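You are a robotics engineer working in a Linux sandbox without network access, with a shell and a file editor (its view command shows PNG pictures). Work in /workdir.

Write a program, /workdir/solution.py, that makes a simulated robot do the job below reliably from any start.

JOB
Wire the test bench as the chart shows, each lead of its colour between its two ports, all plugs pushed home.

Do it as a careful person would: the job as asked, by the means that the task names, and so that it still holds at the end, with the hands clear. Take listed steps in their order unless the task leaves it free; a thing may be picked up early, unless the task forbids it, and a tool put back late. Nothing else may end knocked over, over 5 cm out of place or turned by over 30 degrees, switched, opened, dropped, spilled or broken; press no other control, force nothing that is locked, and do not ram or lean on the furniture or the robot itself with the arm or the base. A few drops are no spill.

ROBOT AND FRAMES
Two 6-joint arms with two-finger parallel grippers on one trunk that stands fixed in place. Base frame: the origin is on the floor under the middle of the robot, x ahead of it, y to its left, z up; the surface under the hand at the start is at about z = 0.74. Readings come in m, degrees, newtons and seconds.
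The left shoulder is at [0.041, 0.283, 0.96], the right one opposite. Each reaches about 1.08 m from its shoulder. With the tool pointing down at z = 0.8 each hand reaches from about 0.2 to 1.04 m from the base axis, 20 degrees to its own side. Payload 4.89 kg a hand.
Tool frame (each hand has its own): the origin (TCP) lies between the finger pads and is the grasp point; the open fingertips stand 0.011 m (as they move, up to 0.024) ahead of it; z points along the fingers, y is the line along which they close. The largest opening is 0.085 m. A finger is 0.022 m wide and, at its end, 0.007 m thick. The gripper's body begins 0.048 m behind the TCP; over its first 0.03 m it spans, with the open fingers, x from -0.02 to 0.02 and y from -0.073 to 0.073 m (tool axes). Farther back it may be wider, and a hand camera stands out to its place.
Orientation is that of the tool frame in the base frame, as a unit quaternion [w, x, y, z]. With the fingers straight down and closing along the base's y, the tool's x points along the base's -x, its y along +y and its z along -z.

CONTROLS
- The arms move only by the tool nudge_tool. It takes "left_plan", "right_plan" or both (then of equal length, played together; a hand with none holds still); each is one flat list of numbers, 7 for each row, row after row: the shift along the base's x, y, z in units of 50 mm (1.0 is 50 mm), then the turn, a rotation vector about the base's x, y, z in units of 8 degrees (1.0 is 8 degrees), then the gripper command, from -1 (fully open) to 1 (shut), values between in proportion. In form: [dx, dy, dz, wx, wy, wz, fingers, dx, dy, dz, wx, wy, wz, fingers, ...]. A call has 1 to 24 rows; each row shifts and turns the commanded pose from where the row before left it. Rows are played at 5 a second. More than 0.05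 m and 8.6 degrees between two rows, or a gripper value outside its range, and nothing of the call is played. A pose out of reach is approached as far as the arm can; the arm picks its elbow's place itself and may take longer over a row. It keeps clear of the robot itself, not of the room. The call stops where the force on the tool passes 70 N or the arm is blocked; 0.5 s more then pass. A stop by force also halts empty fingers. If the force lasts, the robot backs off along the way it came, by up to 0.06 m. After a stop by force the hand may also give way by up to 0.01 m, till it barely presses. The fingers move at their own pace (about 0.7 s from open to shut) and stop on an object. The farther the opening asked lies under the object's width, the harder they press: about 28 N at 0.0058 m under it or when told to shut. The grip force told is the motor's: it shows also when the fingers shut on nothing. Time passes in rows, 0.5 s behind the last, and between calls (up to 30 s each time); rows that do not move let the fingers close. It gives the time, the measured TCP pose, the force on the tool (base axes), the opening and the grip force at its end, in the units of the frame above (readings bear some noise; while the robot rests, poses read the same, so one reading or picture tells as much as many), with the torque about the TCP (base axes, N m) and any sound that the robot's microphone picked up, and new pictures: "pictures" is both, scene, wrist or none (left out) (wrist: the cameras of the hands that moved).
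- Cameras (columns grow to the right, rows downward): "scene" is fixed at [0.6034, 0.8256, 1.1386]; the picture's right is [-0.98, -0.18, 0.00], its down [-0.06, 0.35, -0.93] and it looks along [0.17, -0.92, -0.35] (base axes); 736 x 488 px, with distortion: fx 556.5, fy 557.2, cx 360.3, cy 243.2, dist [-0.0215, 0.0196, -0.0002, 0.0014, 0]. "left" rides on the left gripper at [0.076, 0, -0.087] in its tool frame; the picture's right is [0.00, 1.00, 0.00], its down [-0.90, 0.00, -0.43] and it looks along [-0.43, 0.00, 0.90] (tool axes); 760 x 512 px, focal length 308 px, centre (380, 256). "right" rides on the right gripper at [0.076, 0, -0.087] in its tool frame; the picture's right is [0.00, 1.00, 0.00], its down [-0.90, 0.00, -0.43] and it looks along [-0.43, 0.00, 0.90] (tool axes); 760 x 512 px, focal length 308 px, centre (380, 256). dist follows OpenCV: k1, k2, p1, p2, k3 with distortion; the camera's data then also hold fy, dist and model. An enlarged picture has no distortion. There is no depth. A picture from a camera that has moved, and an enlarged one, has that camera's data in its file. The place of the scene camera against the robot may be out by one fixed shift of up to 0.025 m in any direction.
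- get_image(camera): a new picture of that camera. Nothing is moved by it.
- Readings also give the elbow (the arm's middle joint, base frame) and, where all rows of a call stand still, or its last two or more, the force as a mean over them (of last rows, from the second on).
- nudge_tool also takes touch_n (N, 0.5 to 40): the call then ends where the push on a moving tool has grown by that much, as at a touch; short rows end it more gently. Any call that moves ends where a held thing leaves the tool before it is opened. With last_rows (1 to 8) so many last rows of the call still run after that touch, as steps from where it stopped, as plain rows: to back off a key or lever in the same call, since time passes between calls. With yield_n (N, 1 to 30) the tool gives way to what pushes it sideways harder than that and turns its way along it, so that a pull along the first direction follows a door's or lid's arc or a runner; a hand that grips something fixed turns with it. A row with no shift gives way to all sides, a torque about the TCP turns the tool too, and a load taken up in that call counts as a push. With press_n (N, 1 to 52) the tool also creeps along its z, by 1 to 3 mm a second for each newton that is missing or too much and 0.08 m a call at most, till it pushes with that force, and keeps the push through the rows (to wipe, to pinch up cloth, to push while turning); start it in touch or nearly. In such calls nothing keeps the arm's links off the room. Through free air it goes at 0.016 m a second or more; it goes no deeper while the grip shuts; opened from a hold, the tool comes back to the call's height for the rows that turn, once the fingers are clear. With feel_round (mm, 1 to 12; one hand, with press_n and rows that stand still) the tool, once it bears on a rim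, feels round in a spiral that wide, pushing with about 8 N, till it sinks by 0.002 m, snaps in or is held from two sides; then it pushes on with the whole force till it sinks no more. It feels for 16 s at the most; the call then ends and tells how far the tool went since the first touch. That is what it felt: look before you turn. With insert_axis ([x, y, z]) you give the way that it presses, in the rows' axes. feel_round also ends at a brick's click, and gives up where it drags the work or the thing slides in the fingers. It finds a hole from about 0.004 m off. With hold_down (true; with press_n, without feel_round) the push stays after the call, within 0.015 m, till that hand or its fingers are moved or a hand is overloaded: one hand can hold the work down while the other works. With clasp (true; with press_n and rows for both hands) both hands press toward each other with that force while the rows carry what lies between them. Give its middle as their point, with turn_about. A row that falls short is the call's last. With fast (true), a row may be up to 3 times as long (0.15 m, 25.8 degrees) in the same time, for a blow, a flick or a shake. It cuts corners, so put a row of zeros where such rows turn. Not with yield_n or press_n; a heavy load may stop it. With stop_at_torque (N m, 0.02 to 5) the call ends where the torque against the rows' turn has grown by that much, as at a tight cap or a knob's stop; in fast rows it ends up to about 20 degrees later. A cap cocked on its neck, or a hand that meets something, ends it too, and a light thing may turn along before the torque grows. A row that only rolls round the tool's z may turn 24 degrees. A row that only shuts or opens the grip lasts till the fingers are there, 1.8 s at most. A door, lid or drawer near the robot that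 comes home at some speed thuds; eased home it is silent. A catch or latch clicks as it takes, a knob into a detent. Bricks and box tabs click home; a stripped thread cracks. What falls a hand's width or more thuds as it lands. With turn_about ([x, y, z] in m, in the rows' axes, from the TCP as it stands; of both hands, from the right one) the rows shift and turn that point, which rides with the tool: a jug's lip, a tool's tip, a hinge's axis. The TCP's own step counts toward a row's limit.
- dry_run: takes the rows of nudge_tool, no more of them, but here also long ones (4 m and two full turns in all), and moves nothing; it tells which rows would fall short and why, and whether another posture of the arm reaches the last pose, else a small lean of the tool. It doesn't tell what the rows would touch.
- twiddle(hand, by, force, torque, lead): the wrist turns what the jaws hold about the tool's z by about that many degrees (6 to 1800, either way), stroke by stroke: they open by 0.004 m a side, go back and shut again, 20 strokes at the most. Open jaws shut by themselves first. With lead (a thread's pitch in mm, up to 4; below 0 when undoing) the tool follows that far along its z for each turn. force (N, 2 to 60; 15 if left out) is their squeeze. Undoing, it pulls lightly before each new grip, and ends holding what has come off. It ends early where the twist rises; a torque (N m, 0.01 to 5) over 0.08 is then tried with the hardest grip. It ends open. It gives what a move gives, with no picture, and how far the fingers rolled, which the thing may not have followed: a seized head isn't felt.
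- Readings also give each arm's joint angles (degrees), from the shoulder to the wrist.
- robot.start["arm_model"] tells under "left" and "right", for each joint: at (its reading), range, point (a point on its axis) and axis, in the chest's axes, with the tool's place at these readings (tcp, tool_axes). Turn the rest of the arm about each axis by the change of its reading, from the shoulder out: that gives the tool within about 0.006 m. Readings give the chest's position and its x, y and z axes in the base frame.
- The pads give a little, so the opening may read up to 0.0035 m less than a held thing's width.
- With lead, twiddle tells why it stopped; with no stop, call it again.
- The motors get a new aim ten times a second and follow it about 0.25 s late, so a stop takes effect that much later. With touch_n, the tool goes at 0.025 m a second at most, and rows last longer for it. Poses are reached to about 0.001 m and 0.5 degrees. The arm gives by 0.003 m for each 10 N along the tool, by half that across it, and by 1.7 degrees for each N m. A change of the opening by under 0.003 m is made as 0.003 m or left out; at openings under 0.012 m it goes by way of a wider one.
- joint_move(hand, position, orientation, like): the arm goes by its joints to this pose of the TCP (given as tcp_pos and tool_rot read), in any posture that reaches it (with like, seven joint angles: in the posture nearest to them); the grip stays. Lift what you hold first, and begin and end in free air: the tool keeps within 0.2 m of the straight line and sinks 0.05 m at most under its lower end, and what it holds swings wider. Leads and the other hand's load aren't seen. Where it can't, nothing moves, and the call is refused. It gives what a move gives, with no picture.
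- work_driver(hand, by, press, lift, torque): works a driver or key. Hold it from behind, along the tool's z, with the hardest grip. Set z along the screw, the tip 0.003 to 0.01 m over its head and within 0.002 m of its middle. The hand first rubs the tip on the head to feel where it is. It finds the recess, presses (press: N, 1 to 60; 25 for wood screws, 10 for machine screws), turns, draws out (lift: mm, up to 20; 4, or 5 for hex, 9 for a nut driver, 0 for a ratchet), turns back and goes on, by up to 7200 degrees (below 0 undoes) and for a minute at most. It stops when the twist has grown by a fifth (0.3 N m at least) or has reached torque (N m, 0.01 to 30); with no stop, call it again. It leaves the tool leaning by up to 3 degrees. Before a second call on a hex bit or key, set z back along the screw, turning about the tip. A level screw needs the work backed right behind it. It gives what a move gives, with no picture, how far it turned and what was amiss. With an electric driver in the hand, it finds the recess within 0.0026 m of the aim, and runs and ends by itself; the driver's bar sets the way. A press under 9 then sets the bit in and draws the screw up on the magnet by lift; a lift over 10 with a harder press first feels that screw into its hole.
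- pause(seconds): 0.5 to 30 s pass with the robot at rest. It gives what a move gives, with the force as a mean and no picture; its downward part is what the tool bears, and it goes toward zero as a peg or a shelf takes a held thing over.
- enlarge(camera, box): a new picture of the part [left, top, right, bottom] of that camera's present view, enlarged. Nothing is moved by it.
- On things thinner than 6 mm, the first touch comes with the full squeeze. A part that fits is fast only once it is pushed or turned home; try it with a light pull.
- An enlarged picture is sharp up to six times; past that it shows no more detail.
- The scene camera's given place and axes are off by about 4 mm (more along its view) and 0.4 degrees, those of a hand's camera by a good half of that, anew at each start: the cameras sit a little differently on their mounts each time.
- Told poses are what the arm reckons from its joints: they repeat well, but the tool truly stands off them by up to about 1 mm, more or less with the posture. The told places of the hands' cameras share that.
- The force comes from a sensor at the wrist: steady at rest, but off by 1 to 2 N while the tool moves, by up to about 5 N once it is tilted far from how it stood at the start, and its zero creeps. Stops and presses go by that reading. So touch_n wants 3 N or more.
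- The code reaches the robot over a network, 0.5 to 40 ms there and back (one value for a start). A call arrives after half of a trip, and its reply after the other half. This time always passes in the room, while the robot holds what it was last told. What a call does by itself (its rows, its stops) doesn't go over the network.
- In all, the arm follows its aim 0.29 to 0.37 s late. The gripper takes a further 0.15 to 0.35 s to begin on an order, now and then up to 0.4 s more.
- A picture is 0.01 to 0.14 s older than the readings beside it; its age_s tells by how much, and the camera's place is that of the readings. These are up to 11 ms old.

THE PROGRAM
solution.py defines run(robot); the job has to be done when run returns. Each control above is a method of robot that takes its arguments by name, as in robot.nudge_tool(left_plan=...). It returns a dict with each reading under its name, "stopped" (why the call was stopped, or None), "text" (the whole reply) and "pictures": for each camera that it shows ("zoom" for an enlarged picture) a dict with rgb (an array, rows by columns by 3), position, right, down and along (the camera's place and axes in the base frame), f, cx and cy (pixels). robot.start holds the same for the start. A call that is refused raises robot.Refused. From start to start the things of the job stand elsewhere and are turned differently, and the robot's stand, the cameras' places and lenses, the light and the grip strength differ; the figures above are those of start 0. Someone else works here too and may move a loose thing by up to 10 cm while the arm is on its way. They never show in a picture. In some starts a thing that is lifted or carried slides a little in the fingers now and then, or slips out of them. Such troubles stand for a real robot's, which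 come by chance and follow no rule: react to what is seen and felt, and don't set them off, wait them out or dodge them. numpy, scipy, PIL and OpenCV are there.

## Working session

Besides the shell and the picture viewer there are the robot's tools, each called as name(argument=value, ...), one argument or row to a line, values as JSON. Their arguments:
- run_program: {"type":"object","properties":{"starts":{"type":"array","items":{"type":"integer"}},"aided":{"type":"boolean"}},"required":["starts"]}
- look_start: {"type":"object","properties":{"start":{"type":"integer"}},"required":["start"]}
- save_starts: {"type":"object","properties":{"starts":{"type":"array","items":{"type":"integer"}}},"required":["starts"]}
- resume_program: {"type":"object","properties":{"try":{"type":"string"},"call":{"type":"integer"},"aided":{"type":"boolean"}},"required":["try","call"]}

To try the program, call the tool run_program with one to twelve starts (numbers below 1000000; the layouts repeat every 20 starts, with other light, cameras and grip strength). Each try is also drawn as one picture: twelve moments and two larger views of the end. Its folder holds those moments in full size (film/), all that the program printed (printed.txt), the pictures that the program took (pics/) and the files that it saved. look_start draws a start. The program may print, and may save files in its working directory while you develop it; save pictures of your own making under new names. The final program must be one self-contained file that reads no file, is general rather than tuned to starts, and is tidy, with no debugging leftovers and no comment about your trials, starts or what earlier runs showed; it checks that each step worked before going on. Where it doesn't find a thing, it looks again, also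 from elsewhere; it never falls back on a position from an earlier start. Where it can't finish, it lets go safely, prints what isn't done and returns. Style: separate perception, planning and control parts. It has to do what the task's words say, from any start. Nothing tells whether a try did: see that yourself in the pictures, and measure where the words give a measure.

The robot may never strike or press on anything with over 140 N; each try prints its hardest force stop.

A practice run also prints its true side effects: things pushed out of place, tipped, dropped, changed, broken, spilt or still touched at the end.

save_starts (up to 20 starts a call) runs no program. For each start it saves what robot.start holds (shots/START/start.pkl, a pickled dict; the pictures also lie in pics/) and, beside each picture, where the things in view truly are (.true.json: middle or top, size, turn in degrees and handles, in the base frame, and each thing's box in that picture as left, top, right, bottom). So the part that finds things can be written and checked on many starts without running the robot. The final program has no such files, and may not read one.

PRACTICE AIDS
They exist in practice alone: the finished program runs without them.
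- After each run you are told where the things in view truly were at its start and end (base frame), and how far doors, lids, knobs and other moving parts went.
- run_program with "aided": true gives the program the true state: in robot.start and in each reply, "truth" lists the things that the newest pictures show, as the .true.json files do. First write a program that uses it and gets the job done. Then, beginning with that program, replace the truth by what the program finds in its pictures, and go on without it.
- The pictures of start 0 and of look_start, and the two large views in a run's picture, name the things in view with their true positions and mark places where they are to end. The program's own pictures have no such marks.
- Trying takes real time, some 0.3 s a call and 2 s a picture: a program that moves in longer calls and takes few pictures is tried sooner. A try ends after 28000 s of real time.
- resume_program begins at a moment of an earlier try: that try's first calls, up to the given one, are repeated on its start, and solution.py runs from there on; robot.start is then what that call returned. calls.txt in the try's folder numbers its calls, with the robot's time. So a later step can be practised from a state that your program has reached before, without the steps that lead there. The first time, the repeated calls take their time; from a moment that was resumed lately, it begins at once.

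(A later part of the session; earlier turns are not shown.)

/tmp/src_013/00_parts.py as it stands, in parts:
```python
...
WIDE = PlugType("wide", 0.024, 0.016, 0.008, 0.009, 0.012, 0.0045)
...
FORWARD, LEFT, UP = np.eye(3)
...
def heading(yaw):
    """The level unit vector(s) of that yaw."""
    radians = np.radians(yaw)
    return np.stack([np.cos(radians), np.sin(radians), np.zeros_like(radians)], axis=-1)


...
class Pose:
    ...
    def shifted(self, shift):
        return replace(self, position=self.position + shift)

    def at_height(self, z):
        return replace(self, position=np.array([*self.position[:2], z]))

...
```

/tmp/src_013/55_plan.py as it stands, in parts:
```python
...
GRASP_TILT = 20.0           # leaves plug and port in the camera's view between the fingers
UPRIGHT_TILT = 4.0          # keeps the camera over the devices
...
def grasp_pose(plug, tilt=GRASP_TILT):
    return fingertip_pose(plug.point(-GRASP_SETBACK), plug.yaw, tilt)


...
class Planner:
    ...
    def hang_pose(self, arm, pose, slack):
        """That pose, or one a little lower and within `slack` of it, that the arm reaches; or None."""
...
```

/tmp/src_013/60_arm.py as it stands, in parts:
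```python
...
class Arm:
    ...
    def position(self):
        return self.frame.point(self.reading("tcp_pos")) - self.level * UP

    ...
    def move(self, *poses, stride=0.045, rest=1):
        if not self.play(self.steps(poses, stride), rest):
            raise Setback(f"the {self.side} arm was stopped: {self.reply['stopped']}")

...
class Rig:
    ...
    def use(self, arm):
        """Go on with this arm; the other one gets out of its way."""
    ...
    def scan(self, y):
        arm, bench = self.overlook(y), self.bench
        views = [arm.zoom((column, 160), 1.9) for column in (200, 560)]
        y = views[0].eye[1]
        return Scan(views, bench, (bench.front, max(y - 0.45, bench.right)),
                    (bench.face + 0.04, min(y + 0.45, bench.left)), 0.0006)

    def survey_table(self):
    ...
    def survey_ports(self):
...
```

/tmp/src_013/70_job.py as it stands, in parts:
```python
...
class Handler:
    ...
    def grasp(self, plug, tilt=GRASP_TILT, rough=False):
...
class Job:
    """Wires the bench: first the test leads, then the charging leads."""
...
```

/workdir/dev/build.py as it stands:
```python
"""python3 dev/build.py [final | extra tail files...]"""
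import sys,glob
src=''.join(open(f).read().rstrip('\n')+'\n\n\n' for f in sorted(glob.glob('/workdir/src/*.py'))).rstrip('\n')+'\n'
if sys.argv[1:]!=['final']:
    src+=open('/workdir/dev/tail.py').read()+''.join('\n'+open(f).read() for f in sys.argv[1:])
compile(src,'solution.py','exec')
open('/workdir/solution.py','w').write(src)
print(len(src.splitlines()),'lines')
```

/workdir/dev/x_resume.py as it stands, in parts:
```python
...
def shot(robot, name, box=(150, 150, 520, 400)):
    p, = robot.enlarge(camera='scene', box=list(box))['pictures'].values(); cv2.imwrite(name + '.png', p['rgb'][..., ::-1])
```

View /tmp/a.png

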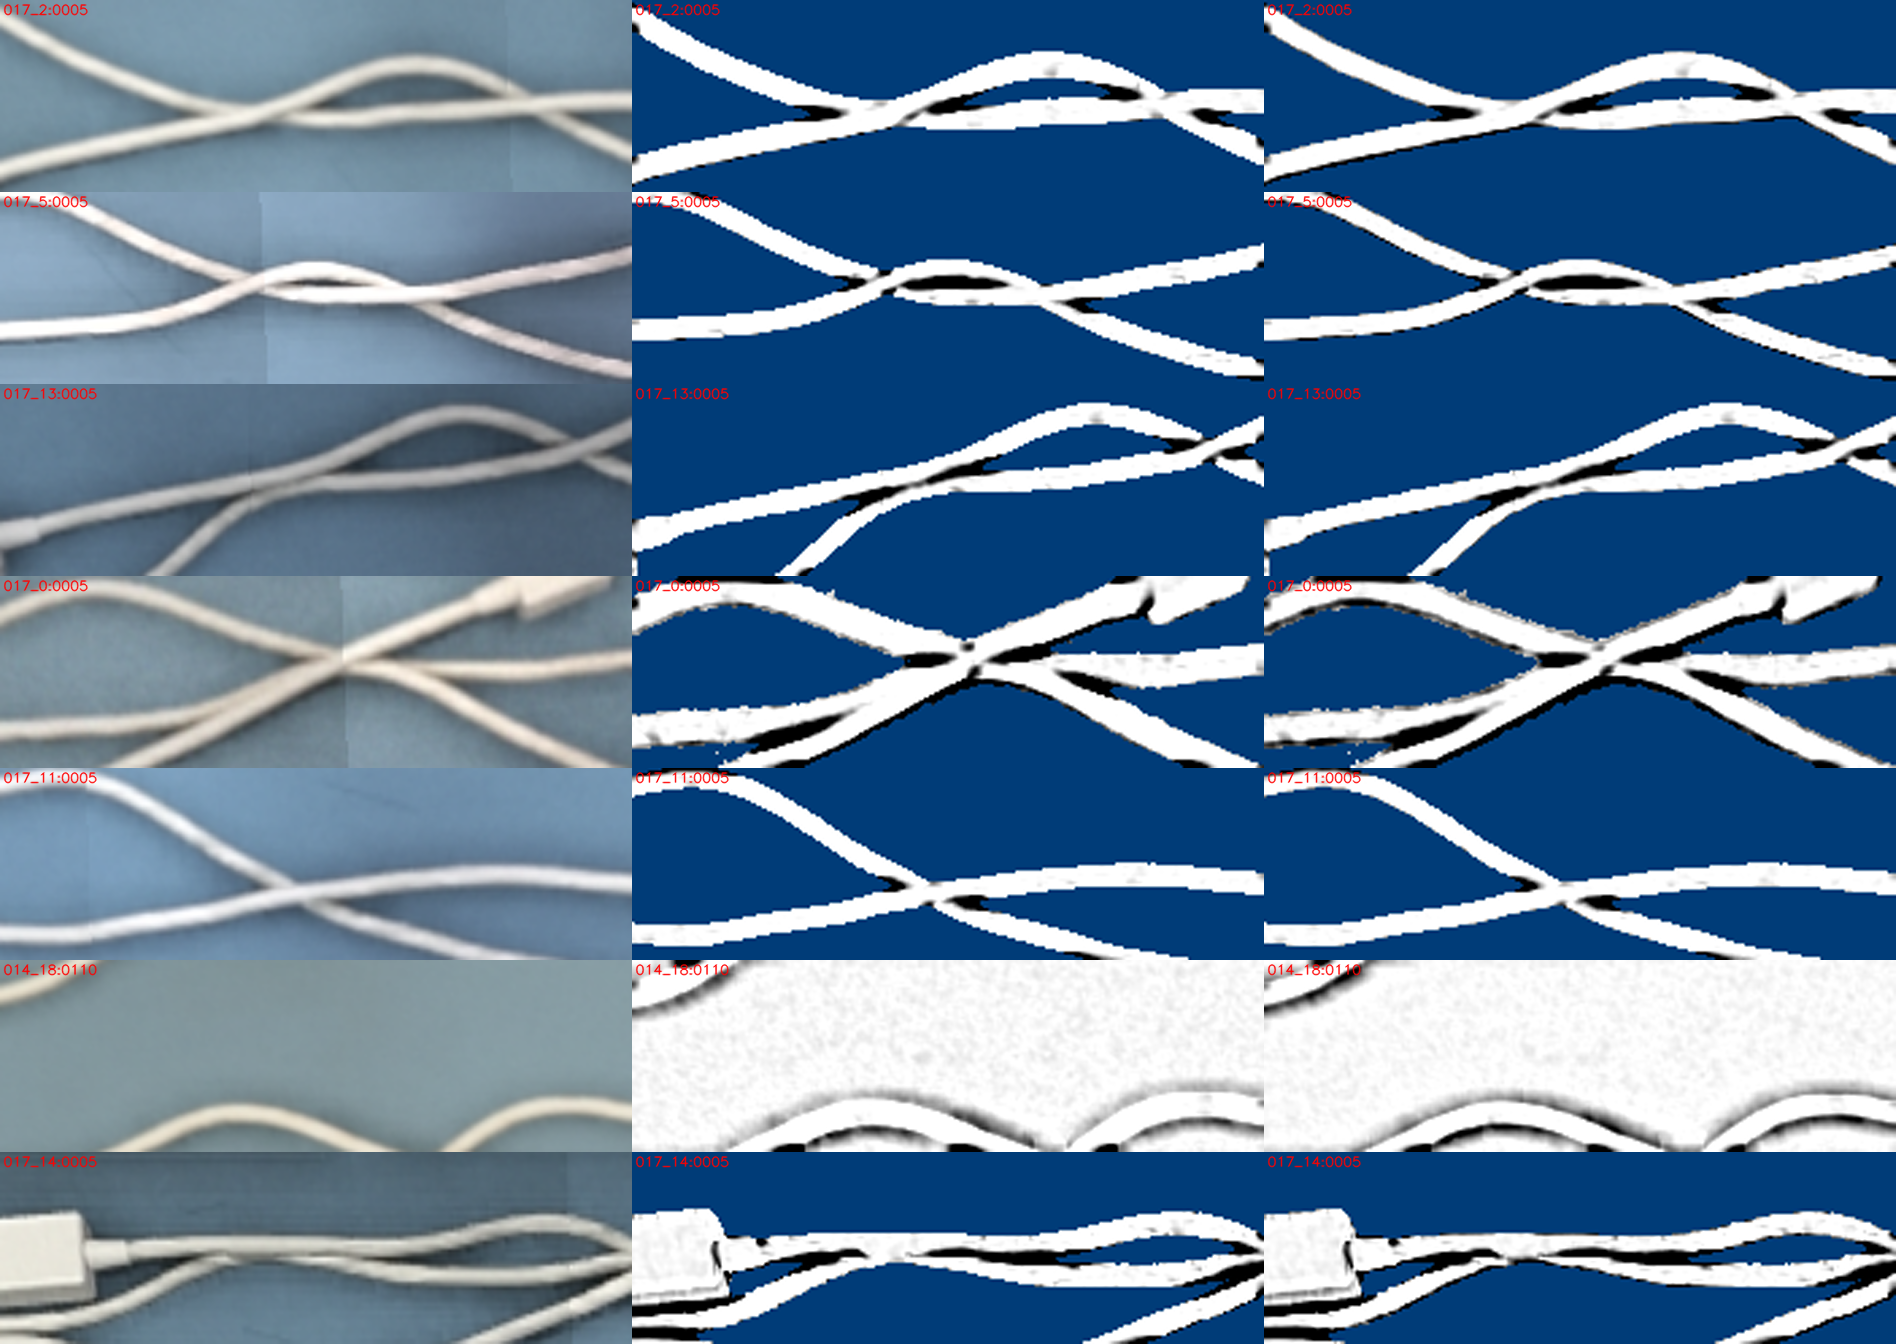

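```bash
cd /workdir; cat > /tmp/e3.py <<'E'
def _run(robot):
    n=int(_os.getcwd().split('start')[-1]); v=n//20
    job=Job(robot); rig=job.rig; rig.survey_table(); rig.survey_ports(); P=job.planner
    y=np.mean([p.position[1] for p in rig.bench.ports if p.kind is WIDE])
    sc=job.scan(y)
    A,BW,BN={2:((0.814,0.34),(0.766,0.225),(0.747,-0.1)),5:((0.781,0.316),(0.752,0.247),(0.754,-0.084))}[n%20]
    near=lambda q: min(sc.plugs,key=lambda p:np.linalg.norm(p.position[:2]-q))
    plug=near(BW if v==3 else A); L,R=rig.arms
    if v==2:
        rig.use(R); job.handler.grasp(near(BN),UPRIGHT_TILT); rig.arm=L
    else: rig.use(L)
    arm=L; job.handler.grasp(plug,GRASP_TILT,True); s=grasp_pose(plug); h=heading(plug.yaw)
    top=P.hang_pose(arm,s.shifted(0.08*h).at_height(0.40),0.2)
    path=[s.shifted(0.015*UP),s.shifted(0.1*h+0.02*UP),s.shifted(0.17*h+0.025*UP),s.shifted(0.25*h+0.03*UP),top] if v==1 else [s.shifted(0.03*UP),s.shifted(0.085*h+0.095*UP),s.shifted(0.17*h+0.16*UP),s.shifted(0.12*h+0.28*UP),top]
    for k,p in enumerate(path):
        arm.move(p,stride=0.02); q,=robot.enlarge(camera='scene',box=[180,180,580,440])['pictures'].values(); cv2.imwrite('s%d.png'%k,q['rgb'][...,::-1])
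    arm.move(replace(top,position=np.array([0.45,0.45,0.42])))
E
python3 dev/build.py /tmp/e3.py
```

```text
2073 lines
```

run_program(
  starts=[22,25,42,45,62],
)

```text
start 22: the program ran to its end; ended at 74 s after 47 calls; force stops 0; side effects: tb usb3 lead a on the floor; tb usb3 lead b on the floor; tb usb2 lead a is still touched; picture: runs/018_start22/film.png
truly, at the start (base frame, m): white charging lead middle [0.68, 0.163, 0.743]; wide plug middle [0.651, 0.327, 0.744], turned 10.0 degrees; narrow plug middle [0.709, 0.001, 0.744], turned -170.0 degrees; white charging lead middle [0.702, 0.043, 0.742]; wide plug middle [0.74, 0.205, 0.744], turned -13.0 degrees; narrow plug middle [0.664, -0.117, 0.743], turned 167.0 degrees; white charging lead middle [0.796, 0.174, 0.743]; wide plug middle [0.814, 0.34, 0.744], turned -6.0 degrees; narrow plug middle [0.78, 0.01, 0.744], turned 174.0 degrees; white charging lead middle [0.772, 0.062, 0.743]; wide plug middle [0.766, 0.225, 0.745], turned 13.0 degrees; narrow plug middle [0.747, -0.1, 0.743], turned 170.0 degrees; red test lead middle [0.672, -0.361, 0.743]; red test plug middle [0.68, -0.193, 0.744], turned -3.0 degrees; red test plug middle [0.665, -0.528, 0.744], turned 177.0 degrees; black test lead middle [0.72, -0.329, 0.743]
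truly, at the end (base frame, m): white charging lead middle [0.68, 0.163, 0.743]; wide plug middle [0.651, 0.327, 0.744], turned 10.0 degrees; narrow plug middle [0.709, 0.001, 0.744], turned -170.0 degrees; white charging lead middle [0.702, 0.043, 0.742]; wide plug middle [0.74, 0.205, 0.744], turned -13.0 degrees; narrow plug middle [0.664, -0.117, 0.743], turned 167.0 degrees; white charging lead middle [0.445, 0.402, 1.005]; wide plug middle [0.452, 0.46, 1.137], turned -6.0 degrees; narrow plug middle [0.429, 0.392, 0.842], turned 132.0 degrees; white charging lead middle [0.472, 0.373, 0.797]; wide plug middle [0.377, 0.352, 0.745], turned 140.0 degrees; narrow plug middle [0.612, 0.375, 0.746], turned -103.0 degrees; red test lead middle [0.672, -0.361, 0.743]; red test plug middle [0.68, -0.193, 0.744], turned -3.0 degrees; red test plug middle [0.665, -0.528, 0.744], turned 177.0 degrees; black test lead middle [0.72, -0.329, 0.743]
-1 setbacks; []

start 25: the program ran to its end; ended at 73 s after 47 calls; force stops 0; side effects: tb usb1 lead a on the floor; tb usb1 lead b on the floor; tb usb2 lead a is still touched; picture: runs/018_start25/film.png
truly, at the start (base frame, m): white charging lead middle [0.672, 0.216, 0.742]; wide plug middle [0.668, 0.383, 0.744], turned 1.0 degrees; narrow plug middle [0.676, 0.051, 0.743], turned -179.0 degrees; white charging lead middle [0.753, 0.08, 0.744]; wide plug middle [0.752, 0.247, 0.745], turned 3.0 degrees; narrow plug middle [0.754, -0.084, 0.743], turned -178.0 degrees; white charging lead middle [0.774, 0.15, 0.744]; wide plug middle [0.781, 0.316, 0.744], turned -2.0 degrees; narrow plug middle [0.786, -0.013, 0.744], turned -169.0 degrees; white charging lead middle [0.856, 0.209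, 0.742]; wide plug middle [0.841, 0.375, 0.744], turned 5.0 degrees; narrow plug middle [0.871, 0.045, 0.743], turned -175.0 degrees; red test lead middle [0.667, -0.188, 0.743]; red test plug middle [0.667, -0.021, 0.744], turned 0.0 degrees; red test plug middle [0.671, -0.356, 0.744], turned -179.0 degrees; black test lead middle [0.706, -0.296, 0.743]
truly, at the end (base frame, m): white charging lead middle [0.672, 0.216, 0.742]; wide plug middle [0.668, 0.383, 0.744], turned 1.0 degrees; narrow plug middle [0.676, 0.051, 0.743], turned -179.0 degrees; white charging lead middle [0.564, 0.164, 0.036]; wide plug middle [0.609, 0.215, 0.022], turned 178.0 degrees; narrow plug middle [0.466, 0.224, 0.018], turned 102.0 degrees; white charging lead middle [0.445, 0.375, 1.015]; wide plug middle [0.448, 0.462, 1.136], turned -3.0 degrees; narrow plug middle [0.445, 0.327, 0.857], turned -180.0 degrees; white charging lead middle [0.856, 0.209, 0.742]; wide plug middle [0.841, 0.375, 0.744], turned 5.0 degrees; narrow plug middle [0.871, 0.045, 0.743], turned -175.0 degrees; red test lead middle [0.667, -0.188, 0.743]; red test plug middle [0.667, -0.021, 0.744], turned 0.0 degrees; red test plug middle [0.671, -0.356, 0.744], turned -179.0 degrees; black test lead middle [0.706, -0.296, 0.743]
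-1 setbacks; []

start 42: the program ran to its end; ended at 81 s after 52 calls; force stops 0; side effects: tb usb2 lead a is still touched; tb usb3 lead b is still touched; picture: runs/018_start42/film.png
truly, at the start (base frame, m): white charging lead middle [0.68, 0.163, 0.743]; wide plug middle [0.651, 0.327, 0.744], turned 10.0 degrees; narrow plug middle [0.709, 0.001, 0.744], turned -170.0 degrees; white charging lead middle [0.702, 0.043, 0.742]; wide plug middle [0.74, 0.205, 0.744], turned -13.0 degrees; narrow plug middle [0.664, -0.117, 0.743], turned 167.0 degrees; white charging lead middle [0.796, 0.174, 0.743]; wide plug middle [0.814, 0.34, 0.744], turned -6.0 degrees; narrow plug middle [0.78, 0.01, 0.744], turned 174.0 degrees; white charging lead middle [0.772, 0.062, 0.743]; wide plug middle [0.766, 0.225, 0.745], turned 13.0 degrees; narrow plug middle [0.747, -0.1, 0.743], turned 170.0 degrees; red test lead middle [0.672, -0.361, 0.743]; red test plug middle [0.68, -0.193, 0.744], turned -3.0 degrees; red test plug middle [0.665, -0.528, 0.744], turned 177.0 degrees; black test lead middle [0.72, -0.329, 0.743]
truly, at the end (base frame, m): white charging lead middle [0.68, 0.163, 0.743]; wide plug middle [0.651, 0.327, 0.744], turned 10.0 degrees; narrow plug middle [0.709, 0.001, 0.744], turned -170.0 degrees; white charging lead middle [0.702, 0.043, 0.742]; wide plug middle [0.74, 0.205, 0.744], turned -13.0 degrees; narrow plug middle [0.664, -0.117, 0.743], turned 167.0 degrees; white charging lead middle [0.466, 0.385, 1.013]; wide plug middle [0.452, 0.459, 1.137], turned -6.0 degrees; narrow plug middle [0.496, 0.362, 0.853], turned -180.0 degrees; white charging lead middle [0.77, 0.063, 0.742]; wide plug middle [0.769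, 0.228, 0.744], turned 7.0 degrees; narrow plug middle [0.747, -0.1, 0.744], turned 170.0 degrees; red test lead middle [0.672, -0.361, 0.743]; red test plug middle [0.68, -0.193, 0.744], turned -3.0 degrees; black test lead middle [0.72, -0.329, 0.743]; black test plug middle [0.718, -0.161, 0.744], turned 0.0 degrees
-1 setbacks; []

start 45: the program ran to its end; ended at 81 s after 52 calls; force stops 0; side effects: tb usb1 lead b is still touched; tb usb2 lead a is still touched; picture: runs/018_start45/film.png
truly, at the start (base frame, m): white charging lead middle [0.672, 0.216, 0.742]; wide plug middle [0.668, 0.383, 0.744], turned 1.0 degrees; narrow plug middle [0.676, 0.051, 0.743], turned -179.0 degrees; white charging lead middle [0.753, 0.08, 0.744]; wide plug middle [0.752, 0.247, 0.745], turned 3.0 degrees; narrow plug middle [0.754, -0.084, 0.743], turned -178.0 degrees; white charging lead middle [0.774, 0.15, 0.744]; wide plug middle [0.781, 0.316, 0.744], turned -2.0 degrees; narrow plug middle [0.786, -0.013, 0.744], turned -169.0 degrees; white charging lead middle [0.856, 0.209, 0.742]; wide plug middle [0.841, 0.375, 0.744], turned 5.0 degrees; narrow plug middle [0.871, 0.045, 0.743], turned -175.0 degrees; red test lead middle [0.667, -0.188, 0.743]; red test plug middle [0.667, -0.021, 0.744], turned 0.0 degrees; red test plug middle [0.671, -0.356, 0.744], turned -179.0 degrees; black test lead middle [0.706, -0.296, 0.743]
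truly, at the end (base frame, m): white charging lead middle [0.672, 0.216, 0.742]; wide plug middle [0.668, 0.383, 0.744], turned 1.0 degrees; narrow plug middle [0.676, 0.051, 0.743], turned -179.0 degrees; white charging lead middle [0.716, 0.075, 0.743]; wide plug middle [0.64, 0.221, 0.744], turned 33.0 degrees; narrow plug middle [0.754, -0.083, 0.744], turned -178.0 degrees; white charging lead middle [0.432, 0.439, 1.011]; wide plug middle [0.449, 0.46, 1.136], turned -3.0 degrees; narrow plug middle [0.414, 0.501, 0.862], turned 178.0 degrees; white charging lead middle [0.856, 0.209, 0.742]; wide plug middle [0.841, 0.375, 0.744], turned 5.0 degrees; narrow plug middle [0.871, 0.045, 0.743], turned -175.0 degrees; red test lead middle [0.667, -0.188, 0.743]; red test plug middle [0.667, -0.021, 0.744], turned 0.0 degrees; red test plug middle [0.671, -0.356, 0.744], turned -179.0 degrees; black test lead middle [0.706, -0.296, 0.743]
-1 setbacks; []

start 62: the program ran to its end; ended at 71 s after 46 calls; force stops 0; side effects: tb usb3 lead a is still touched; picture: runs/018_start62/film.png
truly, at the start (base frame, m): white charging lead middle [0.68, 0.163, 0.743]; wide plug middle [0.651, 0.327, 0.744], turned 10.0 degrees; narrow plug middle [0.709, 0.001, 0.744], turned -170.0 degrees; white charging lead middle [0.702, 0.043, 0.742]; wide plug middle [0.74, 0.205, 0.744], turned -13.0 degrees; narrow plug middle [0.664, -0.117, 0.743], turned 167.0 degrees; white charging lead middle [0.796, 0.174, 0.743]; wide plug middle [0.814, 0.34, 0.744], turned -6.0 degrees; narrow plug middle [0.78, 0.01, 0.744], turned 174.0 degrees; white charging lead middle [0.772, 0.062, 0.743]; wide plug middle [0.766, 0.225, 0.745], turned 13.0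 degrees; narrow plug middle [0.747, -0.1, 0.743], turned 170.0 degrees; red test lead middle [0.672, -0.361, 0.743]; red test plug middle [0.68, -0.193, 0.744], turned -3.0 degrees; red test plug middle [0.665, -0.528, 0.744], turned 177.0 degrees; black test lead middle [0.72, -0.329, 0.743]
truly, at the end (base frame, m): white charging lead middle [0.68, 0.163, 0.743]; wide plug middle [0.651, 0.327, 0.744], turned 10.0 degrees; narrow plug middle [0.709, 0.001, 0.744], turned -170.0 degrees; white charging lead middle [0.702, 0.043, 0.742]; wide plug middle [0.739, 0.206, 0.744], turned -13.0 degrees; narrow plug middle [0.664, -0.117, 0.743], turned 167.0 degrees; white charging lead middle [0.773, 0.182, 0.742]; wide plug middle [0.812, 0.343, 0.744], turned -19.0 degrees; narrow plug middle [0.774, 0.021, 0.743], turned -171.0 degrees; white charging lead middle [0.475, 0.381, 1.012]; wide plug middle [0.448, 0.459, 1.133], turned 14.0 degrees; narrow plug middle [0.496, 0.346, 0.853], turned -163.0 degrees; red test lead middle [0.672, -0.361, 0.743]; red test plug middle [0.68, -0.193, 0.744], turned -3.0 degrees; red test plug middle [0.665, -0.528, 0.744], turned 177.0 degrees; black test lead middle [0.72, -0.329, 0.743]
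-1 setbacks; []
```

```bash
cd /workdir; python3 -c "
import cv2,numpy as np,os
def r(s,k):
    f='/workdir/runs/018_start%d/s%d.png'%(s,k)
    return cv2.resize(cv2.imread(f),(440,286)) if os.path.exists(f) else np.zeros((286,440,3),np.uint8)
cv2.imwrite('/tmp/a.png',np.vstack([np.hstack([r(s,k) for k in (1,2,3,4)]) for s in (22,25,42,45,62)]))"
```

```text
(no output)
```

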